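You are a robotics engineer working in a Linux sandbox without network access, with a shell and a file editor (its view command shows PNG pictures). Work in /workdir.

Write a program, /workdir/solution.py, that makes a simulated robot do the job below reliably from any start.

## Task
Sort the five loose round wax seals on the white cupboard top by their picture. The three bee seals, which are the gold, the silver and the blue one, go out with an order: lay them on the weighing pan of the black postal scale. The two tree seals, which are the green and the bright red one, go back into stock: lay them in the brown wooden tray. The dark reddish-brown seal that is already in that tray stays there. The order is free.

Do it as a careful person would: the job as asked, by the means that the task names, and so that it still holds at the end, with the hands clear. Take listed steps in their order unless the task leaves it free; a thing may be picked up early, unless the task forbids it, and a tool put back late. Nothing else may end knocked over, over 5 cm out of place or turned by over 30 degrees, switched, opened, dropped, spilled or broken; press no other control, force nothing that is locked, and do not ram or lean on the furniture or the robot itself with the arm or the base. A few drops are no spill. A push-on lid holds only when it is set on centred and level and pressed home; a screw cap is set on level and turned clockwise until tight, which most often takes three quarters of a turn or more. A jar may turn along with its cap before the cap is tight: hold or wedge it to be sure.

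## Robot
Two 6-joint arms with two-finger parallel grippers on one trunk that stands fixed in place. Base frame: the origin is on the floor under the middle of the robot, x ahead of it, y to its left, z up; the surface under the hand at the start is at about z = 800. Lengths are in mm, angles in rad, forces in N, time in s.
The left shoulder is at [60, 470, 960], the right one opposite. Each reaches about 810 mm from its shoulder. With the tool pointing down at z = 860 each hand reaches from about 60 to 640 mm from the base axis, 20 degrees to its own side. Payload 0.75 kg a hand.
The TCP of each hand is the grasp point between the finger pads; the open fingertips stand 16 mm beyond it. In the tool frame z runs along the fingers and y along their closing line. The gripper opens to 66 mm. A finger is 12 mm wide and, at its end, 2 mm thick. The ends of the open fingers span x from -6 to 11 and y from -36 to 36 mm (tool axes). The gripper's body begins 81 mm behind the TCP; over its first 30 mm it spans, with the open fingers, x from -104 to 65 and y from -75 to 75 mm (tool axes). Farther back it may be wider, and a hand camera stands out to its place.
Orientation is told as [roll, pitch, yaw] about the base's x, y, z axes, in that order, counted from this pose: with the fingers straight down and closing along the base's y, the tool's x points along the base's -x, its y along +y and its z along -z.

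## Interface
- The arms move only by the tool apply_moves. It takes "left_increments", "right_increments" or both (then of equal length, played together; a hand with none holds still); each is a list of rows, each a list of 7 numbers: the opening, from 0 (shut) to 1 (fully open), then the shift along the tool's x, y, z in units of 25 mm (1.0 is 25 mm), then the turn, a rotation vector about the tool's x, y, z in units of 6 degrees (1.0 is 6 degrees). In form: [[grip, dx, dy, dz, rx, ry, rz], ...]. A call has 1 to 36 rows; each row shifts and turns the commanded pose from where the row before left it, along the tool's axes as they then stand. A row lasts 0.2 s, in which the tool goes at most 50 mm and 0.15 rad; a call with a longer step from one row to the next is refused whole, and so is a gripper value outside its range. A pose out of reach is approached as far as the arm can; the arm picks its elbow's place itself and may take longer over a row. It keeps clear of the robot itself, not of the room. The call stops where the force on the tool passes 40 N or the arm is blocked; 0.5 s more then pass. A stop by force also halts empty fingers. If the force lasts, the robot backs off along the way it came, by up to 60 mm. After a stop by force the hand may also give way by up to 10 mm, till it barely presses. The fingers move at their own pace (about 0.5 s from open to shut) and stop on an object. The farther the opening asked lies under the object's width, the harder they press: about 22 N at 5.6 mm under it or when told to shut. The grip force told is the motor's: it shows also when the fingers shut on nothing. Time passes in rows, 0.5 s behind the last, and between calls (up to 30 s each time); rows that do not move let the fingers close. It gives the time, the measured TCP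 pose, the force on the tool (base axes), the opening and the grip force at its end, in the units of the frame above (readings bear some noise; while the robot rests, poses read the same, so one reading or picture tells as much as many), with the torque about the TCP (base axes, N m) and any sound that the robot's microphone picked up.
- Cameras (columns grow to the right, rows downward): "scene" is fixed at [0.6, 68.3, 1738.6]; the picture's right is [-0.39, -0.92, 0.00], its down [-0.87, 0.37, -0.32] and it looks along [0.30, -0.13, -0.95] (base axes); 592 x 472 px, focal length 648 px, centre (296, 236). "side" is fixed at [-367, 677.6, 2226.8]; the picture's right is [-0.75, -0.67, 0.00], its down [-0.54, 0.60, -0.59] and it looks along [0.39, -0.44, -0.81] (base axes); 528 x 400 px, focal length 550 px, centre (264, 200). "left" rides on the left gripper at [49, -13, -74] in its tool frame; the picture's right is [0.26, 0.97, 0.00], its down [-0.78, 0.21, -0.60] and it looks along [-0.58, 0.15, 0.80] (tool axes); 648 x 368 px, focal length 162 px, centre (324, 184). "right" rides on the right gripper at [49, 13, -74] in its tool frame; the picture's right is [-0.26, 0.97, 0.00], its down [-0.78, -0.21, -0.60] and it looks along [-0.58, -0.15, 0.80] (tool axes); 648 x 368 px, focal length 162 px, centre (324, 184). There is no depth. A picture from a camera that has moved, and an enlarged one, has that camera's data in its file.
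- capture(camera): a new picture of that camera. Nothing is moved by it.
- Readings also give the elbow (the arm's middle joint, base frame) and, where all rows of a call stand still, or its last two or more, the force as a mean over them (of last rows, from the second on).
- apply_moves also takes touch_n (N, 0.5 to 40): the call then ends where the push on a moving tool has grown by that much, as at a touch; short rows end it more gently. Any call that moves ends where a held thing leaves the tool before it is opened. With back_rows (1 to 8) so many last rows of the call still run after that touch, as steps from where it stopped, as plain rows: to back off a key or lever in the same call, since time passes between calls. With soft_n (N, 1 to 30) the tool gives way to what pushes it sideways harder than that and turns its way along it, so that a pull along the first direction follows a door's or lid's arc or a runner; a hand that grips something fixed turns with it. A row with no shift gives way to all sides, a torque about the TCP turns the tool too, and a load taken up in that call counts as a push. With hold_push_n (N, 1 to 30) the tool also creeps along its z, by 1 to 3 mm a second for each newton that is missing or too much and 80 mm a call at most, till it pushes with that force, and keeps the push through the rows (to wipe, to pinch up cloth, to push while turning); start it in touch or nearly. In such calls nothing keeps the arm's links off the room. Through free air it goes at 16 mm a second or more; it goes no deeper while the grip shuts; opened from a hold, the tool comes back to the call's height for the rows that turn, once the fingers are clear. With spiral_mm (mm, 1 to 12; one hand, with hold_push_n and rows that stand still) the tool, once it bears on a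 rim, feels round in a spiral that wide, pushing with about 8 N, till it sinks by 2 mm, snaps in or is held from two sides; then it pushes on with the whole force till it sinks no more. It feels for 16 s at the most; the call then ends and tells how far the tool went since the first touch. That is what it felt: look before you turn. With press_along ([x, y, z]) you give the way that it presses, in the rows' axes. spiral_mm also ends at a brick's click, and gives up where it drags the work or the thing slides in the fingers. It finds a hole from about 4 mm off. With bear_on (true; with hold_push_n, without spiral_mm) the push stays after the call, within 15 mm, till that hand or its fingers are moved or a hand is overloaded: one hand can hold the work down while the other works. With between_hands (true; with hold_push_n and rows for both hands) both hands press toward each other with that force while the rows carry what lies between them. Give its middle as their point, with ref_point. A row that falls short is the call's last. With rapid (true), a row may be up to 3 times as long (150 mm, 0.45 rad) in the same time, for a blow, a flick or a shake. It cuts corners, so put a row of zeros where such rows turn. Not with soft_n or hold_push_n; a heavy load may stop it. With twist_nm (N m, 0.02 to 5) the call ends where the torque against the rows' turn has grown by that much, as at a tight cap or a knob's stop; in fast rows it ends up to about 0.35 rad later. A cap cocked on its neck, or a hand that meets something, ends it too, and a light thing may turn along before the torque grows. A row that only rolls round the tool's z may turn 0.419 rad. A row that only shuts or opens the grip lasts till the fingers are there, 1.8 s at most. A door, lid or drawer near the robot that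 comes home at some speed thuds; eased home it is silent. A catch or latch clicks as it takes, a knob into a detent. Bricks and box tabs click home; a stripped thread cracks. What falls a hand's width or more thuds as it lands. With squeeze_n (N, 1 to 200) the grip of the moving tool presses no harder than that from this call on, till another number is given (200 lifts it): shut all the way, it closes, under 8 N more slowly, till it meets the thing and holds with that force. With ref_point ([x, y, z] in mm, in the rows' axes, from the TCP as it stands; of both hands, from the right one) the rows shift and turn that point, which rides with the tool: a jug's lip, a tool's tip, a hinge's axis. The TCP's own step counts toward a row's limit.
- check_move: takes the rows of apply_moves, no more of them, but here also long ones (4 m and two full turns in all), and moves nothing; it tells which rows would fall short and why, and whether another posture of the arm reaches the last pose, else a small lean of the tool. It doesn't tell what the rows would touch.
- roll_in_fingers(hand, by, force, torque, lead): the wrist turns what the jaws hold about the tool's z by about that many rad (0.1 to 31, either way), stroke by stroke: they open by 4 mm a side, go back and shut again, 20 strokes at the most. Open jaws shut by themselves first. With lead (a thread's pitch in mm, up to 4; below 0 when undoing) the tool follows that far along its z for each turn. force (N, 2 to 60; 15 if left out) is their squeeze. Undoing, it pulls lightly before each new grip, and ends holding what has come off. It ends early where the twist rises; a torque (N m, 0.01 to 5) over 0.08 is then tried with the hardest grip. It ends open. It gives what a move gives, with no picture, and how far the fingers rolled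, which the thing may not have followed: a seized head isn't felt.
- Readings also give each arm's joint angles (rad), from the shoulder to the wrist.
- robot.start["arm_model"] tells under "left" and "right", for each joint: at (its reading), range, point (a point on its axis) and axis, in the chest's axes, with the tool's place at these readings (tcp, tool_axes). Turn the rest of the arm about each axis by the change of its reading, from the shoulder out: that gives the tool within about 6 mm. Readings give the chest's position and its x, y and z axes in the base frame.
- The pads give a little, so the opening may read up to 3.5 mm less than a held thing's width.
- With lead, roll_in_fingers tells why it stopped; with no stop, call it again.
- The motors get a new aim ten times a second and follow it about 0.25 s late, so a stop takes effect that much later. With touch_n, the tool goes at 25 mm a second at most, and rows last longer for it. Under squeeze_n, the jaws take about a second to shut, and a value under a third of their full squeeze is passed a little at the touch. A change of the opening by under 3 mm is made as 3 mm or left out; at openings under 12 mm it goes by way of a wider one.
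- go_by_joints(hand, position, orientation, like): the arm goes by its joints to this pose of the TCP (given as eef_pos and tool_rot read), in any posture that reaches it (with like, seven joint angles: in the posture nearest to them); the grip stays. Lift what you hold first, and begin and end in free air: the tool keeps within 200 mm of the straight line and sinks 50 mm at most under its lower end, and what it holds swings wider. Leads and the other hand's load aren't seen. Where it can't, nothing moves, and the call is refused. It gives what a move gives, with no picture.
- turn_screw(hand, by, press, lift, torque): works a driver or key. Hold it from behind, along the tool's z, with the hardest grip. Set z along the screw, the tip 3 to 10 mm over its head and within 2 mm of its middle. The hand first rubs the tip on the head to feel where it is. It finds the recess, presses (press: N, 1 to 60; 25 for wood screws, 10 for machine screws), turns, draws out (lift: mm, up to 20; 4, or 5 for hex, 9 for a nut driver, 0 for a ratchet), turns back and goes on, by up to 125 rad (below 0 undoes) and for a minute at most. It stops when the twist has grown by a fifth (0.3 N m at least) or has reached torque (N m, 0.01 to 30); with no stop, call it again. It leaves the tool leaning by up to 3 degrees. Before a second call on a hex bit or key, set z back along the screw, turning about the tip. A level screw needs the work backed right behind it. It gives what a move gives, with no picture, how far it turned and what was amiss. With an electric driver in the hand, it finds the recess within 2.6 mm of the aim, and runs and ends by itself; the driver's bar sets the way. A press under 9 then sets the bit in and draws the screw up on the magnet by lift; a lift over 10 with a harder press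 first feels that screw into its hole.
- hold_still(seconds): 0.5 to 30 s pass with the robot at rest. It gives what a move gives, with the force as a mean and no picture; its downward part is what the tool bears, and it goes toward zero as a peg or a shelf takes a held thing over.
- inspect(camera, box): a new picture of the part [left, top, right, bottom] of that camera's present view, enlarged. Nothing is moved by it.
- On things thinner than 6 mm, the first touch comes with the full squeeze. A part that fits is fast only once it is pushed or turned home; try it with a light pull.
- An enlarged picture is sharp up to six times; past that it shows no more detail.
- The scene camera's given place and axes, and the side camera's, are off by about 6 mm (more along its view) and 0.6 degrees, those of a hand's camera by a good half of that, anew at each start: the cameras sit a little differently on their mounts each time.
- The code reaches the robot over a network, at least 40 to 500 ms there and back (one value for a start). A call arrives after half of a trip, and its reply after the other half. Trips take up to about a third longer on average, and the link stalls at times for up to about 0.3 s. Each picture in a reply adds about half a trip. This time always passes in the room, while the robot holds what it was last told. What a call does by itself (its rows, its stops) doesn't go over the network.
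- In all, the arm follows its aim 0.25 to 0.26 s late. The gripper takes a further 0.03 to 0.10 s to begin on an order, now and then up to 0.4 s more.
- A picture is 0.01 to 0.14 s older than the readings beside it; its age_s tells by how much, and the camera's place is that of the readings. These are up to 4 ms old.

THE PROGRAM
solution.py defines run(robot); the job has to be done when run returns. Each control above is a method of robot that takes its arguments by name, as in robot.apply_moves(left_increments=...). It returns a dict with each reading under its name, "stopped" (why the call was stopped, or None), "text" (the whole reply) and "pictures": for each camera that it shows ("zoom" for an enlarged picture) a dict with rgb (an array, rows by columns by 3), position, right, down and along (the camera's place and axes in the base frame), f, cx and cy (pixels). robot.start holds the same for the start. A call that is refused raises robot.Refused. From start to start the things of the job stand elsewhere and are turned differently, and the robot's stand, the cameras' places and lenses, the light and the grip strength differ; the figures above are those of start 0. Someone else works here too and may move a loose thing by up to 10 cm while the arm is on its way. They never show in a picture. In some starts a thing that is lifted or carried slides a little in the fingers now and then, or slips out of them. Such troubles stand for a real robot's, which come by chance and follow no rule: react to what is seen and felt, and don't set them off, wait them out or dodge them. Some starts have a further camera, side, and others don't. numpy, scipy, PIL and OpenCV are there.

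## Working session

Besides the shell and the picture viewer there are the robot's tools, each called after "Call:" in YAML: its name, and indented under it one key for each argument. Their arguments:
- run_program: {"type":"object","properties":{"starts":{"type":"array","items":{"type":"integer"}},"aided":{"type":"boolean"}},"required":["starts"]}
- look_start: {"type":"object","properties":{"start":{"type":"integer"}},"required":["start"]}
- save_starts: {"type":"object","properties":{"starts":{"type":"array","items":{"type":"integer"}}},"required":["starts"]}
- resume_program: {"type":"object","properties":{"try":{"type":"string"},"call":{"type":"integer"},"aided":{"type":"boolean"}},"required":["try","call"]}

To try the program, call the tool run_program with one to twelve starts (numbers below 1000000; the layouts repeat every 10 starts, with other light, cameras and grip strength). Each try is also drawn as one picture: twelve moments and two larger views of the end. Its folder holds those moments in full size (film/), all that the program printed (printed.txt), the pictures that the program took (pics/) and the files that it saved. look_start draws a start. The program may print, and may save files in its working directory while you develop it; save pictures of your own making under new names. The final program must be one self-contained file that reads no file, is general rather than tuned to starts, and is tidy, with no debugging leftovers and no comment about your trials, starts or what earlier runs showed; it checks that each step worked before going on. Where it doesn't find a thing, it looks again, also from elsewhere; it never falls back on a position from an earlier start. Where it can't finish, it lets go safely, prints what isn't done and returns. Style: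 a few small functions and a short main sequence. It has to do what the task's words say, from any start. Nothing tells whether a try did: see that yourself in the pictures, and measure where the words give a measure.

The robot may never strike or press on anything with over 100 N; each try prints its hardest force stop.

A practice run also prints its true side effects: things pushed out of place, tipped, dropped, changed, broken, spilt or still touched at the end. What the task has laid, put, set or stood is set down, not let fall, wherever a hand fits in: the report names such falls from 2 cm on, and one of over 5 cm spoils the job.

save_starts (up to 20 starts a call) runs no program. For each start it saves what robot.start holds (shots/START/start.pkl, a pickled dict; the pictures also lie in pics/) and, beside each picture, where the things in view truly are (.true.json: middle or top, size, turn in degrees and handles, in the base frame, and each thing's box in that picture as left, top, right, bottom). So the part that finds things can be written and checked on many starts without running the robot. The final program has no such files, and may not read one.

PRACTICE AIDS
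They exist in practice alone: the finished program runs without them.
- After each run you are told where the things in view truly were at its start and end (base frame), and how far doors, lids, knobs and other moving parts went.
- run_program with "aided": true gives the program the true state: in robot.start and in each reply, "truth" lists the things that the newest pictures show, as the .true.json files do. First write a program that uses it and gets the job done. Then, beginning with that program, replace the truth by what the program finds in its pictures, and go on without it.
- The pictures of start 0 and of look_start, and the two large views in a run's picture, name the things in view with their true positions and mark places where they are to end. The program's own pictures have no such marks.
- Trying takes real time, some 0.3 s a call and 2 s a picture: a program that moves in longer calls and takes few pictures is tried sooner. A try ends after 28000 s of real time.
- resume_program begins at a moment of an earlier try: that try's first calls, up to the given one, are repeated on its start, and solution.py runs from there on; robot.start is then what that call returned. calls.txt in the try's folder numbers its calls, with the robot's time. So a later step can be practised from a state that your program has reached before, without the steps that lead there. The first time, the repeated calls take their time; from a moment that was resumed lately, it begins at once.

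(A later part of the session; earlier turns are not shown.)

```bash
cd /workdir; cat > dev/pnp.py <<'E'
import json,pickle,numpy as np
from scipy.optimize import least_squares
from scipy.spatial.transform import Rotation as Rot
np.set_printoptions(precision=1,suppress=True,linewidth=150)
def proj(P,R,t,p):
    q=(P-t)@R
    return np.stack([p['cx']+p['f']*q[:,0]/q[:,2],p['cy']+p['f']*q[:,1]/q[:,2]],1)
for s in range(20):
    d=pickle.load(open(f'shots/{s}/start.pkl','rb'))
    for c in ['scene','left','right']:
        p=d['pictures'][c]
        th=json.load(open(f'shots/{s}/pics/000_{c}.true.json'))['things']
        H,W=p['rgb'].shape[:2]
        P=[];U=[]
        for t in th:
            if 'box' in t and (t['name'].endswith('wax seal') or 'pellet' in t['name'] or 'tare' in t['name']):
                b=t['box']
                if b[0]<=0 or b[1]<=0 or b[2]>=W-1 or b[3]>=H-1: continue
                P.append(t['centre']);U.append([(b[0]+b[2])/2,(b[1]+b[3])/2])
        P=np.array(P,float);U=np.array(U)
        if len(P)<5: print(s,c,'few',len(P));continue
        R0=np.stack([p['right'],p['down'],p['along']],1);t0=p['position']
        def f(x):
            R=Rot.from_rotvec(x[:3]).as_matrix()@R0
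            return np.r_[(proj(P,R,t0+x[3:],p)-U).ravel(),x[3:]/15,x[:3]/0.1]
        r=least_squares(f,np.zeros(6))
        print(s,c,len(P),'rot deg',np.degrees(r.x[:3]),'t',r.x[3:],'rms',round(np.sqrt(np.mean(r.fun[:-6]**2)),2),'raw',round(np.sqrt(np.mean(f(np.zeros(6))[:-6]**2)),2))
E
python3 dev/pnp.py
python3 -c "
import pickle, numpy as np
from PIL import Image
W=Image.new('RGB',(3*650,4*370))
for i in range(6):
    d=pickle.load(open(f'shots/{i+4}/start.pkl','rb'))
    for j,c in enumerate(['left','right']):
        p=d['pictures'][c]; print(p['f'],p['rgb'].shape)
        W.paste(Image.fromarray(p['rgb']),((i%3)*650,((i//3)*2+j)*370))
W.save('dev/hands.png')
"
```

```text
0 scene 11 rot deg [-0.2 -0.5  0.2] t [ 1.8  9.5 -3. ] rms 0.33 raw 5.42
0 left few 4
0 right 6 rot deg [-1.1 -3.6  0.1] t [-10.7  13.2  -5.6] rms 0.32 raw 4.4
1 scene 8 rot deg [-0.  -0.7 -0.3] t [0.  0.4 0.7] rms 0.32 raw 6.23
1 left 6 rot deg [ 0.6 -0.8  0.5] t [-1.  -6.6  0.9] rms 0.51 raw 2.92
1 right 7 rot deg [ 0.5 -1.1  0.3] t [  4.2  -1.7 -10.7] rms 0.52 raw 6.23
2 scene 7 rot deg [-0.1 -0.7  0.2] t [-3.   2.4 -2.2] rms 0.44 raw 3.75
2 left 7 rot deg [ 3.  -1.9 -1.8] t [ 3.9 -3.  -5.3] rms 0.36 raw 10.95
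2 right few 4
3 scene 8 rot deg [ 0.6 -0.1 -0.1] t [-3.3 -3.8  2.3] rms 0.76 raw 3.46
3 left 6 rot deg [ 0.9 -2.4  6.4] t [  5.7 -11.1  -7. ] rms 0.49 raw 20.02
3 right 6 rot deg [ 3.3 -0.8 -1.5] t [-8.7  4.2 -3.1] rms 0.51 raw 10.94
4 scene 8 rot deg [-0.4 -0.4  0.7] t [-0.4  1.4  2.6] rms 0.19 raw 3.38
4 left 7 rot deg [-2.9  1.7 -1.2] t [-6.1 10.2  7.9] rms 0.56 raw 12.28
4 right 5 rot deg [-0.   0.1 -1.7] t [-1.9 -0.3 -0.6] rms 0.24 raw 1.7
5 scene 7 rot deg [ 0.3  0.3 -0.1] t [-0.6  0.5 -1.1] rms 0.46 raw 3.77
5 left 7 rot deg [-1.8 -1.6  0.2] t [-8.5 -6.5 -5.4] rms 1.43 raw 9.45
5 right 11 rot deg [-0.3 -1.9  3.6] t [ 1.7  4.3 -7.1] rms 0.92 raw 9.71
6 scene 7 rot deg [-0.9 -0.8  0.2] t [-4.5  6.5  7.6] rms 0.43 raw 7.27
6 left few 2
6 right few 4
7 scene 7 rot deg [-0.1 -0.1 -0.2] t [-2.7  3.3  4.7] rms 1.13 raw 1.59
7 left 6 rot deg [-0.4  0.7  1.8] t [ 0.  -0.5  1.8] rms 0.39 raw 1.54
7 right 8 rot deg [-0.6 -4.5  0.7] t [-5.6 12.6 -2.8] rms 0.54 raw 8.41
8 scene 5 rot deg [ 0.9  0.  -0.1] t [ 0.   0.5 -0.7] rms 0.35 raw 7.31
8 left 7 rot deg [ 0.7  0.9 -1.4] t [ 2.3  3.2 -2.6] rms 0.3 raw 4.05
8 right 7 rot deg [-0.4  0.2  2.1] t [ 7.7 -4.3 -8.5] rms 0.3 raw 3.9
9 scene 7 rot deg [ 0.  -0.4  0.4] t [-2.3  0.9 -6.1] rms 0.45 raw 2.59
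9 left 7 rot deg [-0.7  2.4  1. ] t [ 7.8 -5.2  6.1] rms 0.96 raw 5.51
9 right 7 rot deg [ 2.3 -2.9 -2.9] t [-12.8  -0.7 -10.5] rms 1.35 raw 5.16
10 scene 7 rot deg [ 0.  -0.7  0.4] t [ 0.1  3.4 -4.5] rms 0.37 raw 5.32
10 left 7 rot deg [-1.9 -0.6  2.1] t [-12.4  -2.    8.6] rms 1.0 raw 10.2
10 right few 3
11 scene 8 rot deg [ 0.7  0.1 -0.2] t [ -3.   -6.5 -13.4] rms 0.62 raw 2.82
11 left 7 rot deg [ 0.9 -1.8  0.1] t [ 3.2 -6.5 -7.7] rms 1.88 raw 8.29
11 right 6 rot deg [ 0.6 -1.1  0.1] t [-4.   0.7 -4.5] rms 0.51 raw 1.93
12 scene 6 rot deg [-0.6 -0.5  0.1] t [ 0.7 -0.7  2.6] rms 0.29 raw 6.92
12 left few 4
12 right 13 rot deg [ 3.3  6.  -1.2] t [-2.9 -8.5 11.1] rms 0.77 raw 21.96
13 scene 6 rot deg [-0.3 -0.5 -0.2] t [-3.  -2.1  4.8] rms 0.28 raw 4.99
13 left 6 rot deg [ 0.6 -1.4  6.5] t [ 1.1 -7.2  1.2] rms 0.3 raw 15.6
13 right 6 rot deg [ 2.8 -0.  -1.3] t [-7.8  6.1  2.9] rms 0.47 raw 11.72
14 scene 7 rot deg [-0.1  0.4  0.4] t [-1.9 -7.1 -3.5] rms 1.12 raw 5.63
14 left 7 rot deg [-2.8  0.9 -0.8] t [-4.7  5.8  3.3] rms 0.59 raw 11.07
14 right 11 rot deg [-0.   1.2 -1.3] t [-0.6  2.7  1. ] rms 0.27 raw 2.72
15 scene 6 rot deg [0.  0.5 0.5] t [-1.2  1.3  1.7] rms 0.43 raw 4.69
15 left 7 rot deg [-2.4  1.4  0.7] t [-3.2 -1.3  5.6] rms 0.39 raw 13.83
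15 right 9 rot deg [-0.6 -3.   4.6] t [-3.1  5.5 -3. ] rms 0.41 raw 13.28
16 scene 9 rot deg [ 0.3 -0.5 -0.2] t [3.4 4.4 2.5] rms 0.41 raw 7.42
16 left few 3
16 right 6 rot deg [1.6 3.2 0.9] t [ 4.2 -6.2 11.4] rms 0.21 raw 11.93
17 scene 7 rot deg [ 2.  -1.2 -0.2] t [-11.6 -29.5  16.8] rms 0.93 raw 6.03
17 left few 2
17 right 7 rot deg [ 0.2 -5.3  0.9] t [ -2.4   9.5 -15. ] rms 0.66 raw 10.98
18 scene 8 rot deg [-0.1  0.3 -0.1] t [-1.4  8.5  2.8] rms 0.59 raw 3.72
18 left few 1
18 right 5 rot deg [-0.7 -0.4  1.9] t [ 2.9 -2.3 -8.3] rms 0.24 raw 5.73
19 scene 6 rot deg [-0.6  1.5  0.5] t [11.4  5.6  9.8] rms 1.3 raw 7.43
19 left 7 rot deg [-0.3  1.7  0.7] t [ 9.3 -5.5  1.7] rms 1.21 raw 3.09
19 right 6 rot deg [ 2.  -1.7 -3.2] t [-6.2 -2.8 -4.1] rms 0.92 raw 4.12
162.5 (368, 648, 3)
162.5 (368, 648, 3)
162.5 (368, 648, 3)
162.5 (368, 648, 3)
162.5 (368, 648, 3)
162.5 (368, 648, 3)
162.5 (368, 648, 3)
162.5 (368, 648, 3)
162.5 (368, 648, 3)
162.5 (368, 648, 3)
162.5 (368, 648, 3)
162.5 (368, 648, 3)
```

View /workdir/dev/hands.png

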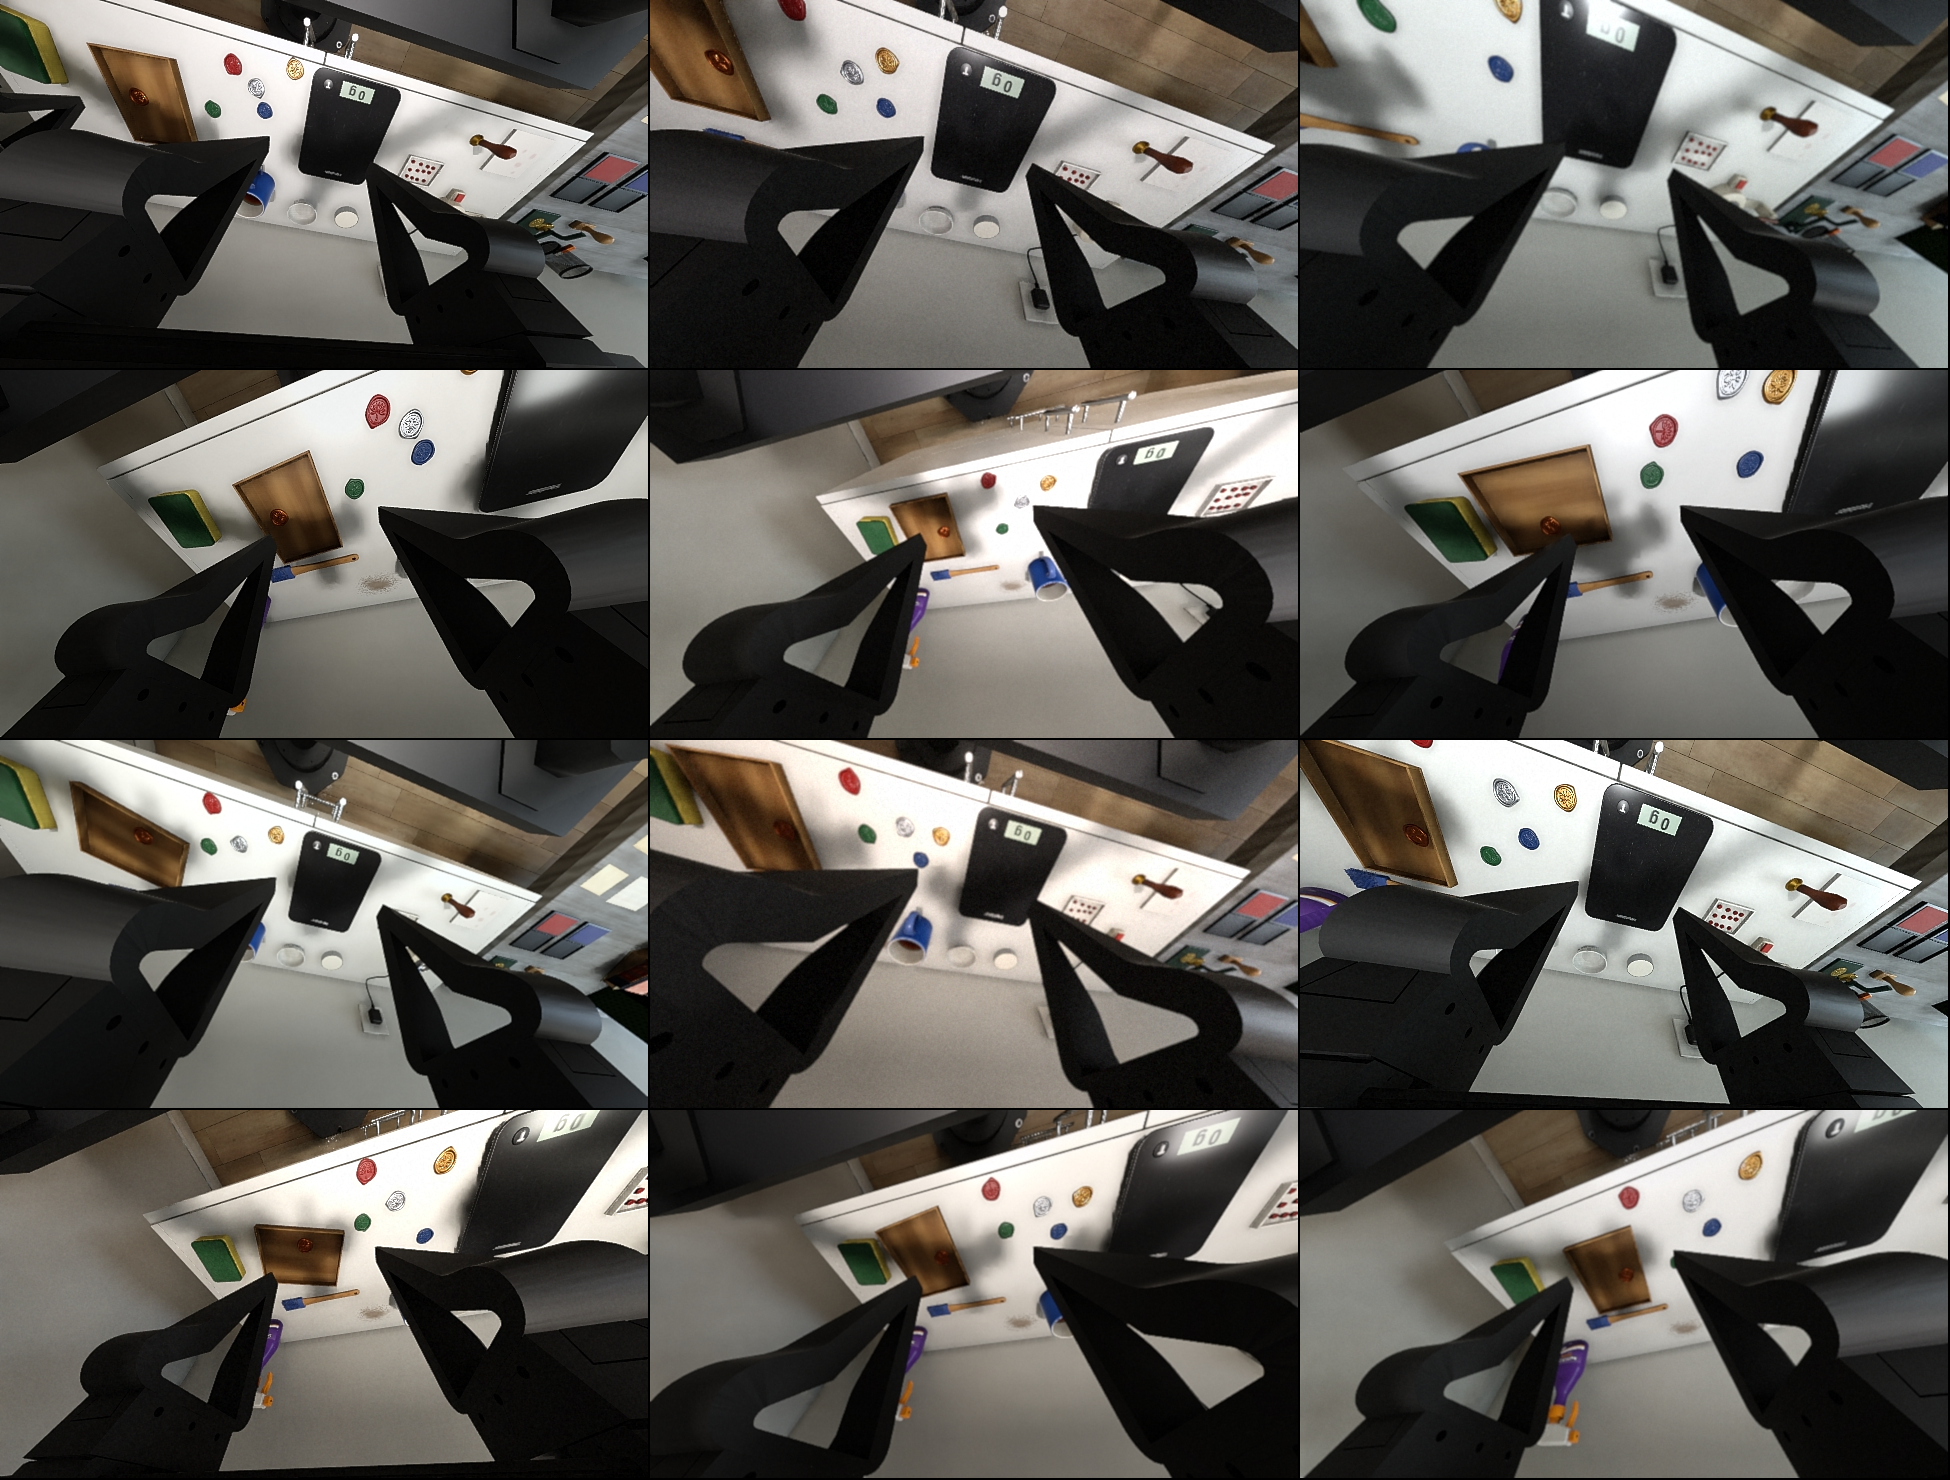

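```bash
cd /workdir; cat > solution.py <<'E'
import numpy as np, pickle, time
from scipy.spatial.transform import Rotation as Rot
np.set_printoptions(precision=2,suppress=True,linewidth=170)
DOWN=np.diag([-1.,1,-1])
LOG=[]
def pose(r,h):
    return np.array(r[h+'_eef_pos']), Rot.from_euler('xyz',r[h+'_tool_rot']).as_matrix()@DOWN
def rows(p,R,p1,R1,grip,step=30,n=None):
    rv=Rot.from_matrix(R.T@R1).as_rotvec()
    n=n or max(1,int(np.ceil(max(np.linalg.norm(p1-p)/step,np.linalg.norm(rv)/0.12))))
    out=[]
    for i in range(n):
        Ri=R@Rot.from_rotvec(rv*i/n).as_matrix()
        out.append([grip,*(Ri.T@(p1-p)/n/25),*(rv/n/np.radians(6))])
    return [[float(v) for v in r] for r in out]
def show(tag,r,h):
    LOG.append((tag,r))
    print(tag,'t',r['clock'],r[h+'_eef_pos'],r[h+'_tool_rot'],'F',r[h+'_ft_force'],'T',r[h+'_wrist_torque'],'w',r[h+'_grip_width'],r[h+'_grip_force'],r['stopped'],list(r['pictures']))
def run(robot):
    r=robot.start
    print([m for m in dir(robot) if not m.startswith('_')])
    show('start',r,'left')
    tr=r['truth']; print(type(tr), str(tr)[:600])
    for i in range(2):
        r=robot.apply_moves(left_increments=[[1,0,0,0,0,0,0]]); show('zero',r,'left')
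    print(r['text']); print(r.keys())
    pl,Rl=pose(r,'left'); pr,Rr=pose(r,'right')
    r=robot.apply_moves(left_increments=rows(pl,Rl,np.array([300,450,1050.]),DOWN,1,n=10),right_increments=rows(pr,Rr,np.array([300,-430,1050.]),DOWN,1,n=10))
    show('park',r,'left');show('park',r,'right')
    r=robot.hold_still(seconds=1); show('still',r,'left')
    c=robot.capture(camera='scene'); LOG.append(('scene',c)); print(c.keys(),c['text'])
    z=robot.inspect(camera='scene',box=[150,130,400,330]); LOG.append(('zoom',z)); print(z.keys(),z['text'],{k:(v if k!='rgb' else v.shape) for k,v in z['pictures']['zoom'].items()})
    z=robot.inspect(camera='scene',box=[0,0,592,472]); LOG.append(('zoom',z)); print(z.keys(),z['text'],{k:(v if k!='rgb' else v.shape) for k,v in z['pictures']['zoom'].items()})
    p,R=pose(r,'left')
    for zt in (960,900,860):
        p1=np.array([320,0,zt*1.])
        r=robot.apply_moves(left_increments=rows(p,R,p1,DOWN,1)); show(f'hover{zt}',r,'left')
        p,R=p1,DOWN
        r=robot.hold_still(seconds=0.5); show('still',r,'left')
        c=robot.capture(camera='left'); LOG.append(('left',c))
    z=robot.inspect(camera='left',box=[200,0,450,200]); LOG.append(('zoom',z)); print({k:(v if k!='rgb' else v.shape) for k,v in z['pictures']['zoom'].items()})
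    z=robot.inspect(camera='left',box=[0,0,648,368]); LOG.append(('zoom',z)); print({k:(v if k!='rgb' else v.shape) for k,v in z['pictures']['zoom'].items()})
    pickle.dump(LOG,open('log.pkl','wb'))
E
```

```text
(no output)
```

Call:
run_program:
  starts: [0]
  aided: true

```text
start 0: the program ran to its end; ended at 20 s after 18 calls; force stops 0; side effects: none; picture: runs/002_start0/film.png
truly, at the start (base frame, mm): bee wax seal middle [314.0, 47.0, 802.0], turned -59.0 degrees; postal scale pan top [378.0, 170.0, 818.0], turned -90.0 degrees; bee wax seal middle [320.0, 0.0, 802.0], turned -1.0 degrees; bee wax seal middle [423.0, 23.0, 802.0], turned -167.0 degrees; tree wax seal middle [269.0, -72.0, 802.0], turned 14.0 degrees; wax seal tray top [359.0, -225.0, 803.0], turned 175.0 degrees; tree wax seal middle [378.0, -68.0, 802.0], turned 130.0 degrees; postal scale middle [360.0, 170.0, 809.0], turned -90.0 degrees; wax seal tray middle [359.0, -225.0, 809.0], turned 175.0 degrees; postal scale tare button middle [274.0, 115.0, 819.0], slid to -0.0 (shut 0.0, open 2.0); tree wax seal middle [348.0, -253.0, 805.0], turned 15.0 degrees; wax pellet middle [379.0, 351.0, 805.0], turned -39.0 degrees; wax pellet middle [401.0, 354.0, 805.0], turned 29.0 degrees; wax pellet middle [419.0, 356.0, 805.0], turned 97.0 degrees; mug middle [515.0, -5.0, 847.0], turned 180.0 degrees; wax pellet middle [381.0, 373.0, 805.0], turned -56.0 degrees
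truly, at the end (base frame, mm): bee wax seal middle [314.0, 47.0, 802.0], turned -59.0 degrees; postal scale pan top [378.0, 170.0, 818.0], turned -90.0 degrees; bee wax seal middle [320.0, 0.0, 802.0], turned -1.0 degrees; bee wax seal middle [423.0, 23.0, 802.0], turned -167.0 degrees; tree wax seal middle [269.0, -72.0, 802.0], turned 14.0 degrees; wax seal tray top [359.0, -225.0, 803.0], turned 175.0 degrees; tree wax seal middle [378.0, -68.0, 802.0], turned 130.0 degrees; postal scale tare button middle [274.0, 115.0, 819.0], slid to -0.0 (shut 0.0, open 2.0); postal scale middle [360.0, 170.0, 809.0], turned -90.0 degrees; mug middle [515.0, -5.0, 847.0], turned 180.0 degrees; sponge middle [340.0, -400.0, 816.0]; wax seal tray middle [359.0, -225.0, 809.0], turned 175.0 degrees; tree wax seal middle [348.0, -253.0, 805.0], turned 15.0 degrees; spray bottle trigger middle [580.0, -369.0, 980.0], turned to -0.0 degrees (shut 0.0, open 20.0); dye dish middle [595.0, 120.0, 815.0], turned -90.0 degrees; right supply cupboard door middle [237.0, -198.0, 640.0], turned to 0.0 degrees (shut 0.0, open 108.0)
truly, parts that move: postal scale tare button slides from 0 (shut) to 2 (open) mm: -0 at the start, -0 to -0 on the way, -0 at the end; wax warmer switch turns from 8 (shut) to -8 (open) degrees: 8 at the start, 8 to 8 on the way, 8 at the end; spray bottle trigger turns from 0 (shut) to 20 (open) degrees: -0 at the start, -0 to -0 on the way, -0 at the end; right supply cupboard door turns from 0 (shut) to 108 (open) degrees: 0 at the start, 0 to 0 on the way, 0 at the end
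joint angles', 'right_elbow', "left joints allow a turn about the tool's z of", 'chest position', 'chest axes', 'truth', 'pictures'])
park t 4.8 [302.5, 450.0, 1047.7] [-0.007, 0.004, 0.0] F [11.6, -2.3, 3.7] T [0.06, -0.47, 0.04] w 65.9 0.0 None []
park t 4.8 [302.5, -428.4, 1048.0] [0.012, 0.004, -0.002] F [13.1, 3.5, 4.1] T [0.12, -0.46, -0.05] w 65.9 0.2 None []
still t 6.5 [302.1, 450.4, 1047.6] [-0.009, 0.006, -0.002] F [9.7, -2.1, 2.9] T [0.09, -0.36, 0.0] w 65.9 0.1 None []
dict_keys(['stopped', 'text', 'taken', 'truth', 'pictures']) taken
dict_keys(['stopped', 'text', '2.36 times; it has an f, cx and cy of its own', 'truth', 'pictures']) 2.36 times; it has an f, cx and cy of its own {'position': array([   0.6,   68.3, 1738.6]), 'right': array([-0.39, -0.92,  0.  ]), 'down': array([-0.87,  0.37, -0.32]), 'along': array([ 0.3 , -0.13, -0.95]), 'f': 1530.2, 'cx': 345.6, 'cy': 250.2, 'age_s': 0.096, 'rgb': (472, 592, 3)}
dict_keys(['stopped', 'text', '1.00 times; it has an f, cx and cy of its own', 'truth', 'pictures']) 1.00 times; it has an f, cx and cy of its own {'position': array([   0.6,   68.3, 1738.6]), 'right': array([-0.39, -0.92,  0.  ]), 'down': array([-0.87,  0.37, -0.32]), 'along': array([ 0.3 , -0.13, -0.95]), 'f': 648.4, 'cx': 296.0, 'cy': 236.0, 'age_s': 0.075, 'rgb': (472, 592, 3)}
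hover960 t 11.6 [319.4, 4.8, 961.3] [0.007, -0.011, -0.002] F [-11.8, 22.5, -6.0] T [-0.34, -0.09, -0.01] w 65.9 0.1 None []
still t 12.9 [319.6, 3.7, 961.0] [0.007, -0.012, -0.002] F [-10.8, 20.4, -6.8] T [-0.42, -0.13, -0.04] w 65.9 0.0 None []
hover900 t 14.4 [321.7, 0.3, 906.2] [0.001, -0.014, -0.003] F [2.5, -4.8, 5.6] T [0.31, 0.29, 0.03] w 65.9 0.1 None []
still t 15.7 [321.8, 0.6, 905.0] [0.001, -0.014, -0.003] F [1.7, -3.0, 5.7] T [0.33, 0.31, 0.0] w 65.9 0.0 None []
hover860 t 17.2 [322.6, 0.2, 866.4] [0.0, -0.014, -0.003] F [3.1, -4.3, 6.3] T [0.35, 0.3, 0.02] w 65.9 0.0 None []
still t 18.5 [322.8, 0.3, 865.8] [0.0, -0.014, -0.003] F [2.3, -3.2, 6.1] T [0.31, 0.27, 0.01] w 65.9 0.0 None []
{'position': array([272.7, -12.1, 938.5]), 'right': array([-0.25,  0.97, -0.  ]), 'down': array([0.77, 0.2 , 0.61]), 'along': array([ 0.59,  0.15, -0.79]), 'f': 299.0, 'cx': 322.2, 'cy': 338.6, 'age_s': 0.015, 'rgb': (368, 648, 3)}
{'position': array([272.7, -12.1, 938.4]), 'right': array([-0.25,  0.97, -0.  ]), 'down': array([0.77, 0.2 , 0.61]), 'along': array([ 0.59,  0.15, -0.79]), 'f': 162.5, 'cx': 324.0, 'cy': 184.0, 'age_s': 0.018, 'rgb': (368, 648, 3)}
```

```bash
cd /workdir; ls -R runs/002_start0 | head -60; cat runs/002_start0/printed.txt | head -50; cat runs/002_start0/calls.txt
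```

```text
runs/002_start0:
calls.txt
film
film.png
log.pkl
pics
printed.txt
solution.py

runs/002_start0/film:
00_0s.png
01_0s.png
02_7s.png
03_7s.png
04_7s.png
05_7s.png
06_13s.png
07_13s.png
08_18s.png
09_18s.png
10_20s.png
11_20s.png

runs/002_start0/pics:
000_left.json
000_left.png
000_right.json
000_right.png
000_scene.json
000_scene.png
000_side.json
000_side.png
006_scene.json
006_scene.png
007_zoom.json
007_zoom.png
008_zoom.json
008_zoom.png
012_left.json
012_left.png
015_left.json
015_left.png
019_left.json
019_left.png
020_zoom.json
020_zoom.png
021_zoom.json
021_zoom.png
['Refused', 'start']
start t 0.0 [370.0, 194.6, 1022.5] [0.007, 0.009, -0.002] F [-0.2, 0.1, -0.6] T [0.0, -0.01, -0.03] w 65.9 0.1 None ['scene', 'right', 'left', 'side']
<class 'list'> [{'name': 'bee wax seal', 'centre': [314.0, 47.0, 802.0], 'size': [32.0, 32.0, 4.0], 'yaw': -59.0, 'tilt': 0, 'foot_top_z': [800.0, 804.0]}, {'name': 'postal scale pan', 'top': [378.0, 170.0, 818.0], 'size': [146.0, 140.0], 'yaw': -90.0}, {'name': 'bee wax seal', 'centre': [320.0, 0.0, 802.0], 'size': [32.0, 32.0, 4.0], 'yaw': -1.0, 'tilt': 0, 'foot_top_z': [800.0, 804.0]}, {'name': 'bee wax seal', 'centre': [423.0, 23.0, 802.0], 'size': [32.0, 32.0, 4.0], 'yaw': -167.0, 'tilt': 0, 'foot_top_z': [800.0, 804.0]}, {'name': 'tree wax seal', 'centre': [269.0, -72.0, 802.0], 'size': [32.0, 33.0, 4.
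zero t 0.9 [370.0, 194.6, 1022.5] [0.007, 0.009, 0.0] F [0.1, -1.1, -0.3] T [0.03, -0.15, 0.03] w 65.9 0.1 None []
zero t 1.8 [370.0, 194.6, 1022.5] [0.007, 0.009, 0.0] F [0.9, -0.9, 0.4] T [0.01, -0.15, 0.0] w 65.9 0.2 None []
clock: 1.8
left_eef_pos: [370.0, 194.6, 1022.5]
left_tool_rot: [0.007, 0.009, 0.0]
left_ft_force: [0.9, -0.9, 0.4]
left_mean force: [0.17, -0.94, -0.42]
left_wrist_torque: [0.01, -0.15, 0.0]
left_grip_width: 65.9
left_grip_force: 0.2
left_joint angles: [0.726, 0.199, 0.0, 1.438, 0.002, 1.517, 0.724]
left_elbow: [147.8, 391.8, 1242.1]
right_eef_pos: [331.8, -124.7, 1007.7]
right_tool_rot: [-0.011, 0.005, 0.0]
right_ft_force: [-4.9, -6.1, -4.7]
right_mean force: [-4.32, -6.63, -4.45]
right_wrist_torque: [0.38, -0.18, 0.01]
right_grip_width: 65.9
right_grip_force: 0.0
right_joint angles: [0.906, 0.29, 0.0, 1.358, -0.002, 1.508, 0.904]
right_elbow: [147.9, -357.9, 1230.1]
left joints allow a turn about the tool's z of: [3.665, -2.269]
chest position: [0.2, 0.2, 960.0]
chest axes: [[1.0, 0.0, 0.0], [0.0, 1.0, 0.0], [0.0, 0.0, 1.0]]
dict_keys(['stopped', 'text', 'clock', 'left_eef_pos', 'left_tool_rot', 'left_ft_force', 'left_mean force', 'left_wrist_torque', 'left_grip_width', 'left_grip_force', 'left_joint angles', 'left_elbow', 'right_eef_pos', 'right_tool_rot', 'right_ft_force', 'right_mean force', 'right_wrist_torque', 'right_grip_width', 'right_grip_force', 'right_joint angles', 'right_elbow', "left joints allow a turn about the tool's z of", 'chest position', 'chest axes', 'truth', 'pictures'])
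park t 4.8 [302.5, 450.0, 1047.7] [-0.007, 0.004, 0.0] F [11.6, -2.3, 3.7] T [0.06, -0.47, 0.04] w 65.9 0.0 None []
park t 4.8 [302.5, -428.4, 1048.0] [0.012, 0.004, -0.002] F [13.1, 3.5, 4.1] T [0.12, -0.46, -0.05] w 65.9 0.2 None []
still t 6.5 [302.1, 450.4, 1047.6] [-0.009, 0.006, -0.002] F [9.7, -2.1, 2.9] T [0.09, -0.36, 0.0] w 65.9 0.1 None []
dict_keys(['stopped', 'text', 'taken', 'truth', 'pictures']) taken
dict_keys(['stopped', 'text', '2.36 times; it has an f, cx and cy of its own', 'truth', 'pictures']) 2.36 times; it has an f, cx and cy of its own {'position': array([   0.6,   68.3, 1738.6]), 'right': array([-0.39, -0.92,  0.  ]), 'down': array([-0.87,  0.37, -0.32]), 'along': array([ 0.3 , -0.13, -0.95]), 'f': 1530.2, 'cx': 345.6, 'cy': 250.2, 'age_s': 0.096, 'rgb': (472, 592, 3)}
dict_keys(['stopped', 'text', '1.00 times; it has an f, cx and cy of its own', 'truth', 'pictures']) 1.00 times; it has an f, cx and cy of its own {'position': array([   0.6,   68.3, 1738.6]), 'right': array([-0.39, -0.92,  0.  ]), 'down': array([-0.87,  0.37, -0.32]), 'along': array([ 0.3 , -0.13, -0.95]), 'f': 648.4, 'cx': 296.0, 'cy': 236.0, 'age_s': 0.075, 'rgb': (472, 592, 3)}
hover960 t 11.6 [319.4, 4.8, 961.3] [0.007, -0.011, -0.002] F [-11.8, 22.5, -6.0] T [-0.34, -0.09, -0.01] w 65.9 0.1 None []
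still t 12.9 [319.6, 3.7, 961.0] [0.007, -0.012, -0.002] F [-10.8, 20.4, -6.8] T [-0.42, -0.13, -0.04] w 65.9 0.0 None []
hover900 t 14.4 [321.7, 0.3, 906.2] [0.001, -0.014, -0.003] F [2.5, -4.8, 5.6] T [0.31, 0.29, 0.03] w 65.9 0.1 None []
still t 15.7 [321.8, 0.6, 905.0] [0.001, -0.014, -0.003] F [1.7, -3.0, 5.7] T [0.33, 0.31, 0.0] w 65.9 0.0 None []
hover860 t 17.2 [322.6, 0.2, 866.4] [0.0, -0.014, -0.003] F [3.1, -4.3, 6.3] T [0.35, 0.3, 0.02] w 65.9 0.0 None []
still t 18.5 [322.8, 0.3, 865.8] [0.0, -0.014, -0.003] F [2.3, -3.2, 6.1] T [0.31, 0.27, 0.01] w 65.9 0.0 None []
{'position': array([272.7, -12.1, 938.5]), 'right': array([-0.25,  0.97, -0.  ]), 'down': array([0.77, 0.2 , 0.61]), 'along': array([ 0.59,  0.15, -0.79]), 'f': 299.0, 'cx': 322.2, 'cy': 338.6, 'age_s': 0.015, 'rgb': (368, 648, 3)}
{'position': array([272.7, -12.1, 938.4]), 'right': array([-0.25,  0.97, -0.  ]), 'down': array([0.77, 0.2 , 0.61]), 'along': array([ 0.59,  0.15, -0.79]), 'f': 162.5, 'cx': 324.0, 'cy': 184.0, 'age_s': 0.018, 'rgb': (368, 648, 3)}
1 0.9 s apply_moves
2 1.8 s apply_moves
3 4.8 s apply_moves
4 6.5 s hold_still
5 6.8 s capture
6 7.2 s inspect
7 7.6 s inspect
8 11.6 s apply_moves
9 12.9 s hold_still
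10 13.2 s capture
11 14.4 s apply_moves
12 15.7 s hold_still
13 16.0 s capture
14 17.2 s apply_moves
15 18.5 s hold_still
16 18.7 s capture
17 19.1 s inspect
18 19.5 s inspect
```

View /workdir/runs/002_start0/film.png

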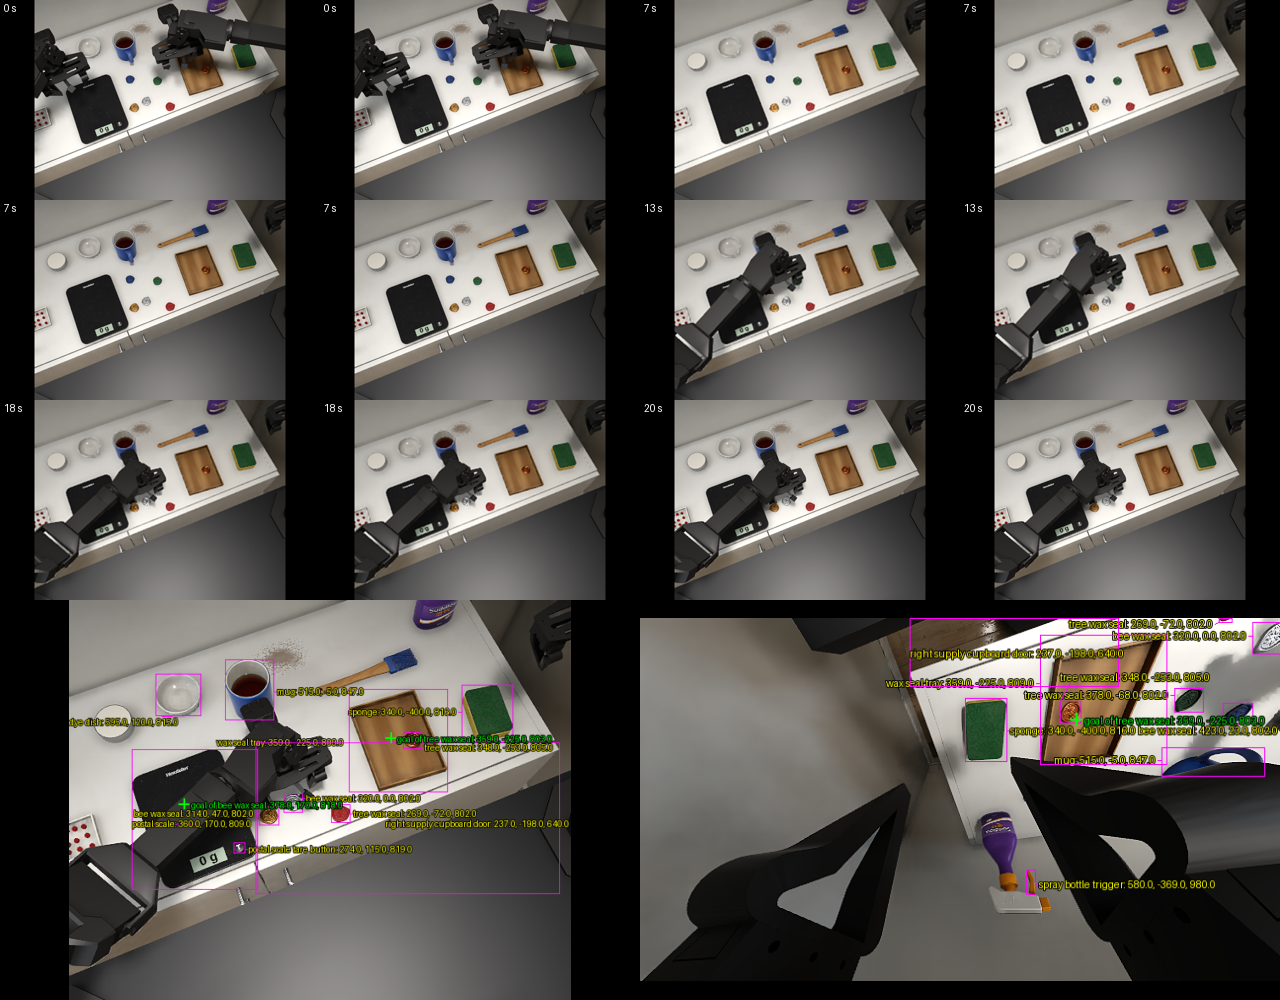

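```bash
cd /workdir; python3 -c "
from PIL import Image
W=Image.new('RGB',(3*650,472+2*370))
d='runs/002_start0/pics/'
for i,n in enumerate(['006_scene','007_zoom']): W.paste(Image.open(d+n+'.png'),(i*650,0))
for i,n in enumerate(['012_left','015_left','019_left','020_zoom']): W.paste(Image.open(d+n+'.png'),((i%3)*650,472+(i//3)*370))
W.save('dev/a.png')
import pickle,numpy as np
from scipy.spatial.transform import Rotation as Rot
np.set_printoptions(precision=3,suppress=True,linewidth=150)
D=np.diag([-1.,1,-1])
for s in range(20):
    d=pickle.load(open(f'shots/{s}/start.pkl','rb'))
    o=[]
    for h in ['left','right']:
        R=Rot.from_euler('xyz',d[h+'_tool_rot']).as_matrix()@D;p=d['pictures'][h]
        o+=[(R.T@(p['position']-d[h+'_eef_pos'])).round(1),R.T@p['along'],R.T@p['right']]
    print(s,*o, 'side' in d['pictures'])
"
```

```text
0 [ 48.8 -12.6 -73.7] [-0.577  0.152  0.802] [0.257 0.967 0.001] [ 47.2  12.8 -74.8] [-0.577 -0.153  0.802] [-0.256  0.967  0.001] True
1 [ 48.5 -12.6 -73.8] [-0.577  0.154  0.802] [ 0.257  0.966 -0.   ] [ 47.7  12.6 -74.4] [-0.577 -0.152  0.802] [-0.256  0.967 -0.001] True
2 [ 48.4 -12.5 -73.7] [-0.576  0.152  0.803] [0.256 0.967 0.   ] [ 48.5  11.3 -74.4] [-0.577 -0.153  0.802] [-0.257  0.966  0.   ] True
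3 [ 48.6 -12.4 -73.8] [-0.576  0.153  0.803] [ 0.255  0.967 -0.001] [ 47.3  12.6 -74.4] [-0.576 -0.153  0.803] [-0.258  0.966 -0.001] True
4 [ 48.8 -13.2 -74.2] [-0.577  0.153  0.802] [ 0.255  0.967 -0.002] [ 48.9  14.  -74.3] [-0.578 -0.153  0.802] [-0.258  0.966 -0.002] True
5 [ 48.5 -12.6 -73.7] [-0.576  0.152  0.803] [0.256 0.967 0.001] [ 48.2  11.4 -75.1] [-0.576 -0.153  0.803] [-0.256  0.967  0.   ] True
6 [ 48.7 -12.4 -73.8] [-0.578  0.153  0.802] [ 0.254  0.967 -0.001] [ 47.6  12.3 -74.4] [-0.577 -0.154  0.802] [-0.259  0.966 -0.001] True
7 [ 48.5 -12.7 -73.8] [-0.577  0.153  0.802] [0.257 0.967 0.   ] [ 49.2  11.6 -74.5] [-0.576 -0.153  0.803] [-0.257  0.967  0.   ] True
8 [ 48.9 -13.  -73.6] [-0.577  0.153  0.802] [0.257 0.966 0.   ] [ 47.8  13.9 -74.2] [-0.577 -0.152  0.802] [-0.256  0.967 -0.001] True
9 [ 48.9 -12.9 -73.6] [-0.577  0.152  0.802] [0.255 0.967 0.   ] [ 47.8  13.1 -74.4] [-0.577 -0.153  0.802] [-0.256  0.967  0.   ] True
10 [ 48.7 -12.8 -73.9] [-0.577  0.151  0.803] [0.255 0.967 0.001] [ 48.3  13.7 -74.4] [-0.576 -0.153  0.803] [-0.256  0.967  0.   ] True
11 [ 48.1 -12.7 -73.8] [-0.576  0.153  0.803] [ 0.256  0.967 -0.001] [ 49.   12.  -74.2] [-0.576 -0.153  0.803] [-0.257  0.967  0.   ] True
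12 [ 48.6 -12.4 -73.9] [-0.577  0.153  0.802] [ 0.255  0.967 -0.   ] [ 47.5  12.2 -74.6] [-0.577 -0.151  0.802] [-0.256  0.967 -0.002] True
13 [ 48.5 -13.4 -73.9] [-0.576  0.153  0.803] [ 0.256  0.967 -0.001] [ 49.7  13.6 -74.5] [-0.576 -0.155  0.803] [-0.259  0.966  0.   ] True
14 [ 48.6 -12.7 -73.8] [-0.576  0.153  0.803] [ 0.257  0.966 -0.   ] [ 47.2  12.7 -74.7] [-0.577 -0.151  0.802] [-0.254  0.967 -0.   ] True
15 [ 48.7 -13.2 -73.8] [-0.577  0.152  0.803] [0.257 0.967 0.001] [ 49.4  13.8 -74.4] [-0.578 -0.152  0.802] [-0.255  0.967  0.   ] True
16 [ 48.8 -13.  -73.8] [-0.578  0.154  0.801] [ 0.257  0.966 -0.   ] [ 48.2  14.  -74.5] [-0.578 -0.153  0.802] [-0.255  0.967  0.001] True
17 [ 48.2 -13.2 -73.7] [-0.578  0.151  0.802] [0.256 0.967 0.002] [ 49.9  12.3 -74.4] [-0.578 -0.154  0.801] [-0.256  0.967  0.001] True
18 [ 48.6 -12.7 -73.9] [-0.577  0.152  0.802] [ 0.255  0.967 -0.001] [ 48.2  13.6 -74.5] [-0.576 -0.153  0.803] [-0.258  0.966 -0.001] True
19 [ 48.6 -12.7 -74.1] [-0.576  0.152  0.803] [0.256 0.967 0.002] [ 47.5  12.9 -74.3] [-0.577 -0.155  0.802] [-0.256  0.967  0.003] True
```

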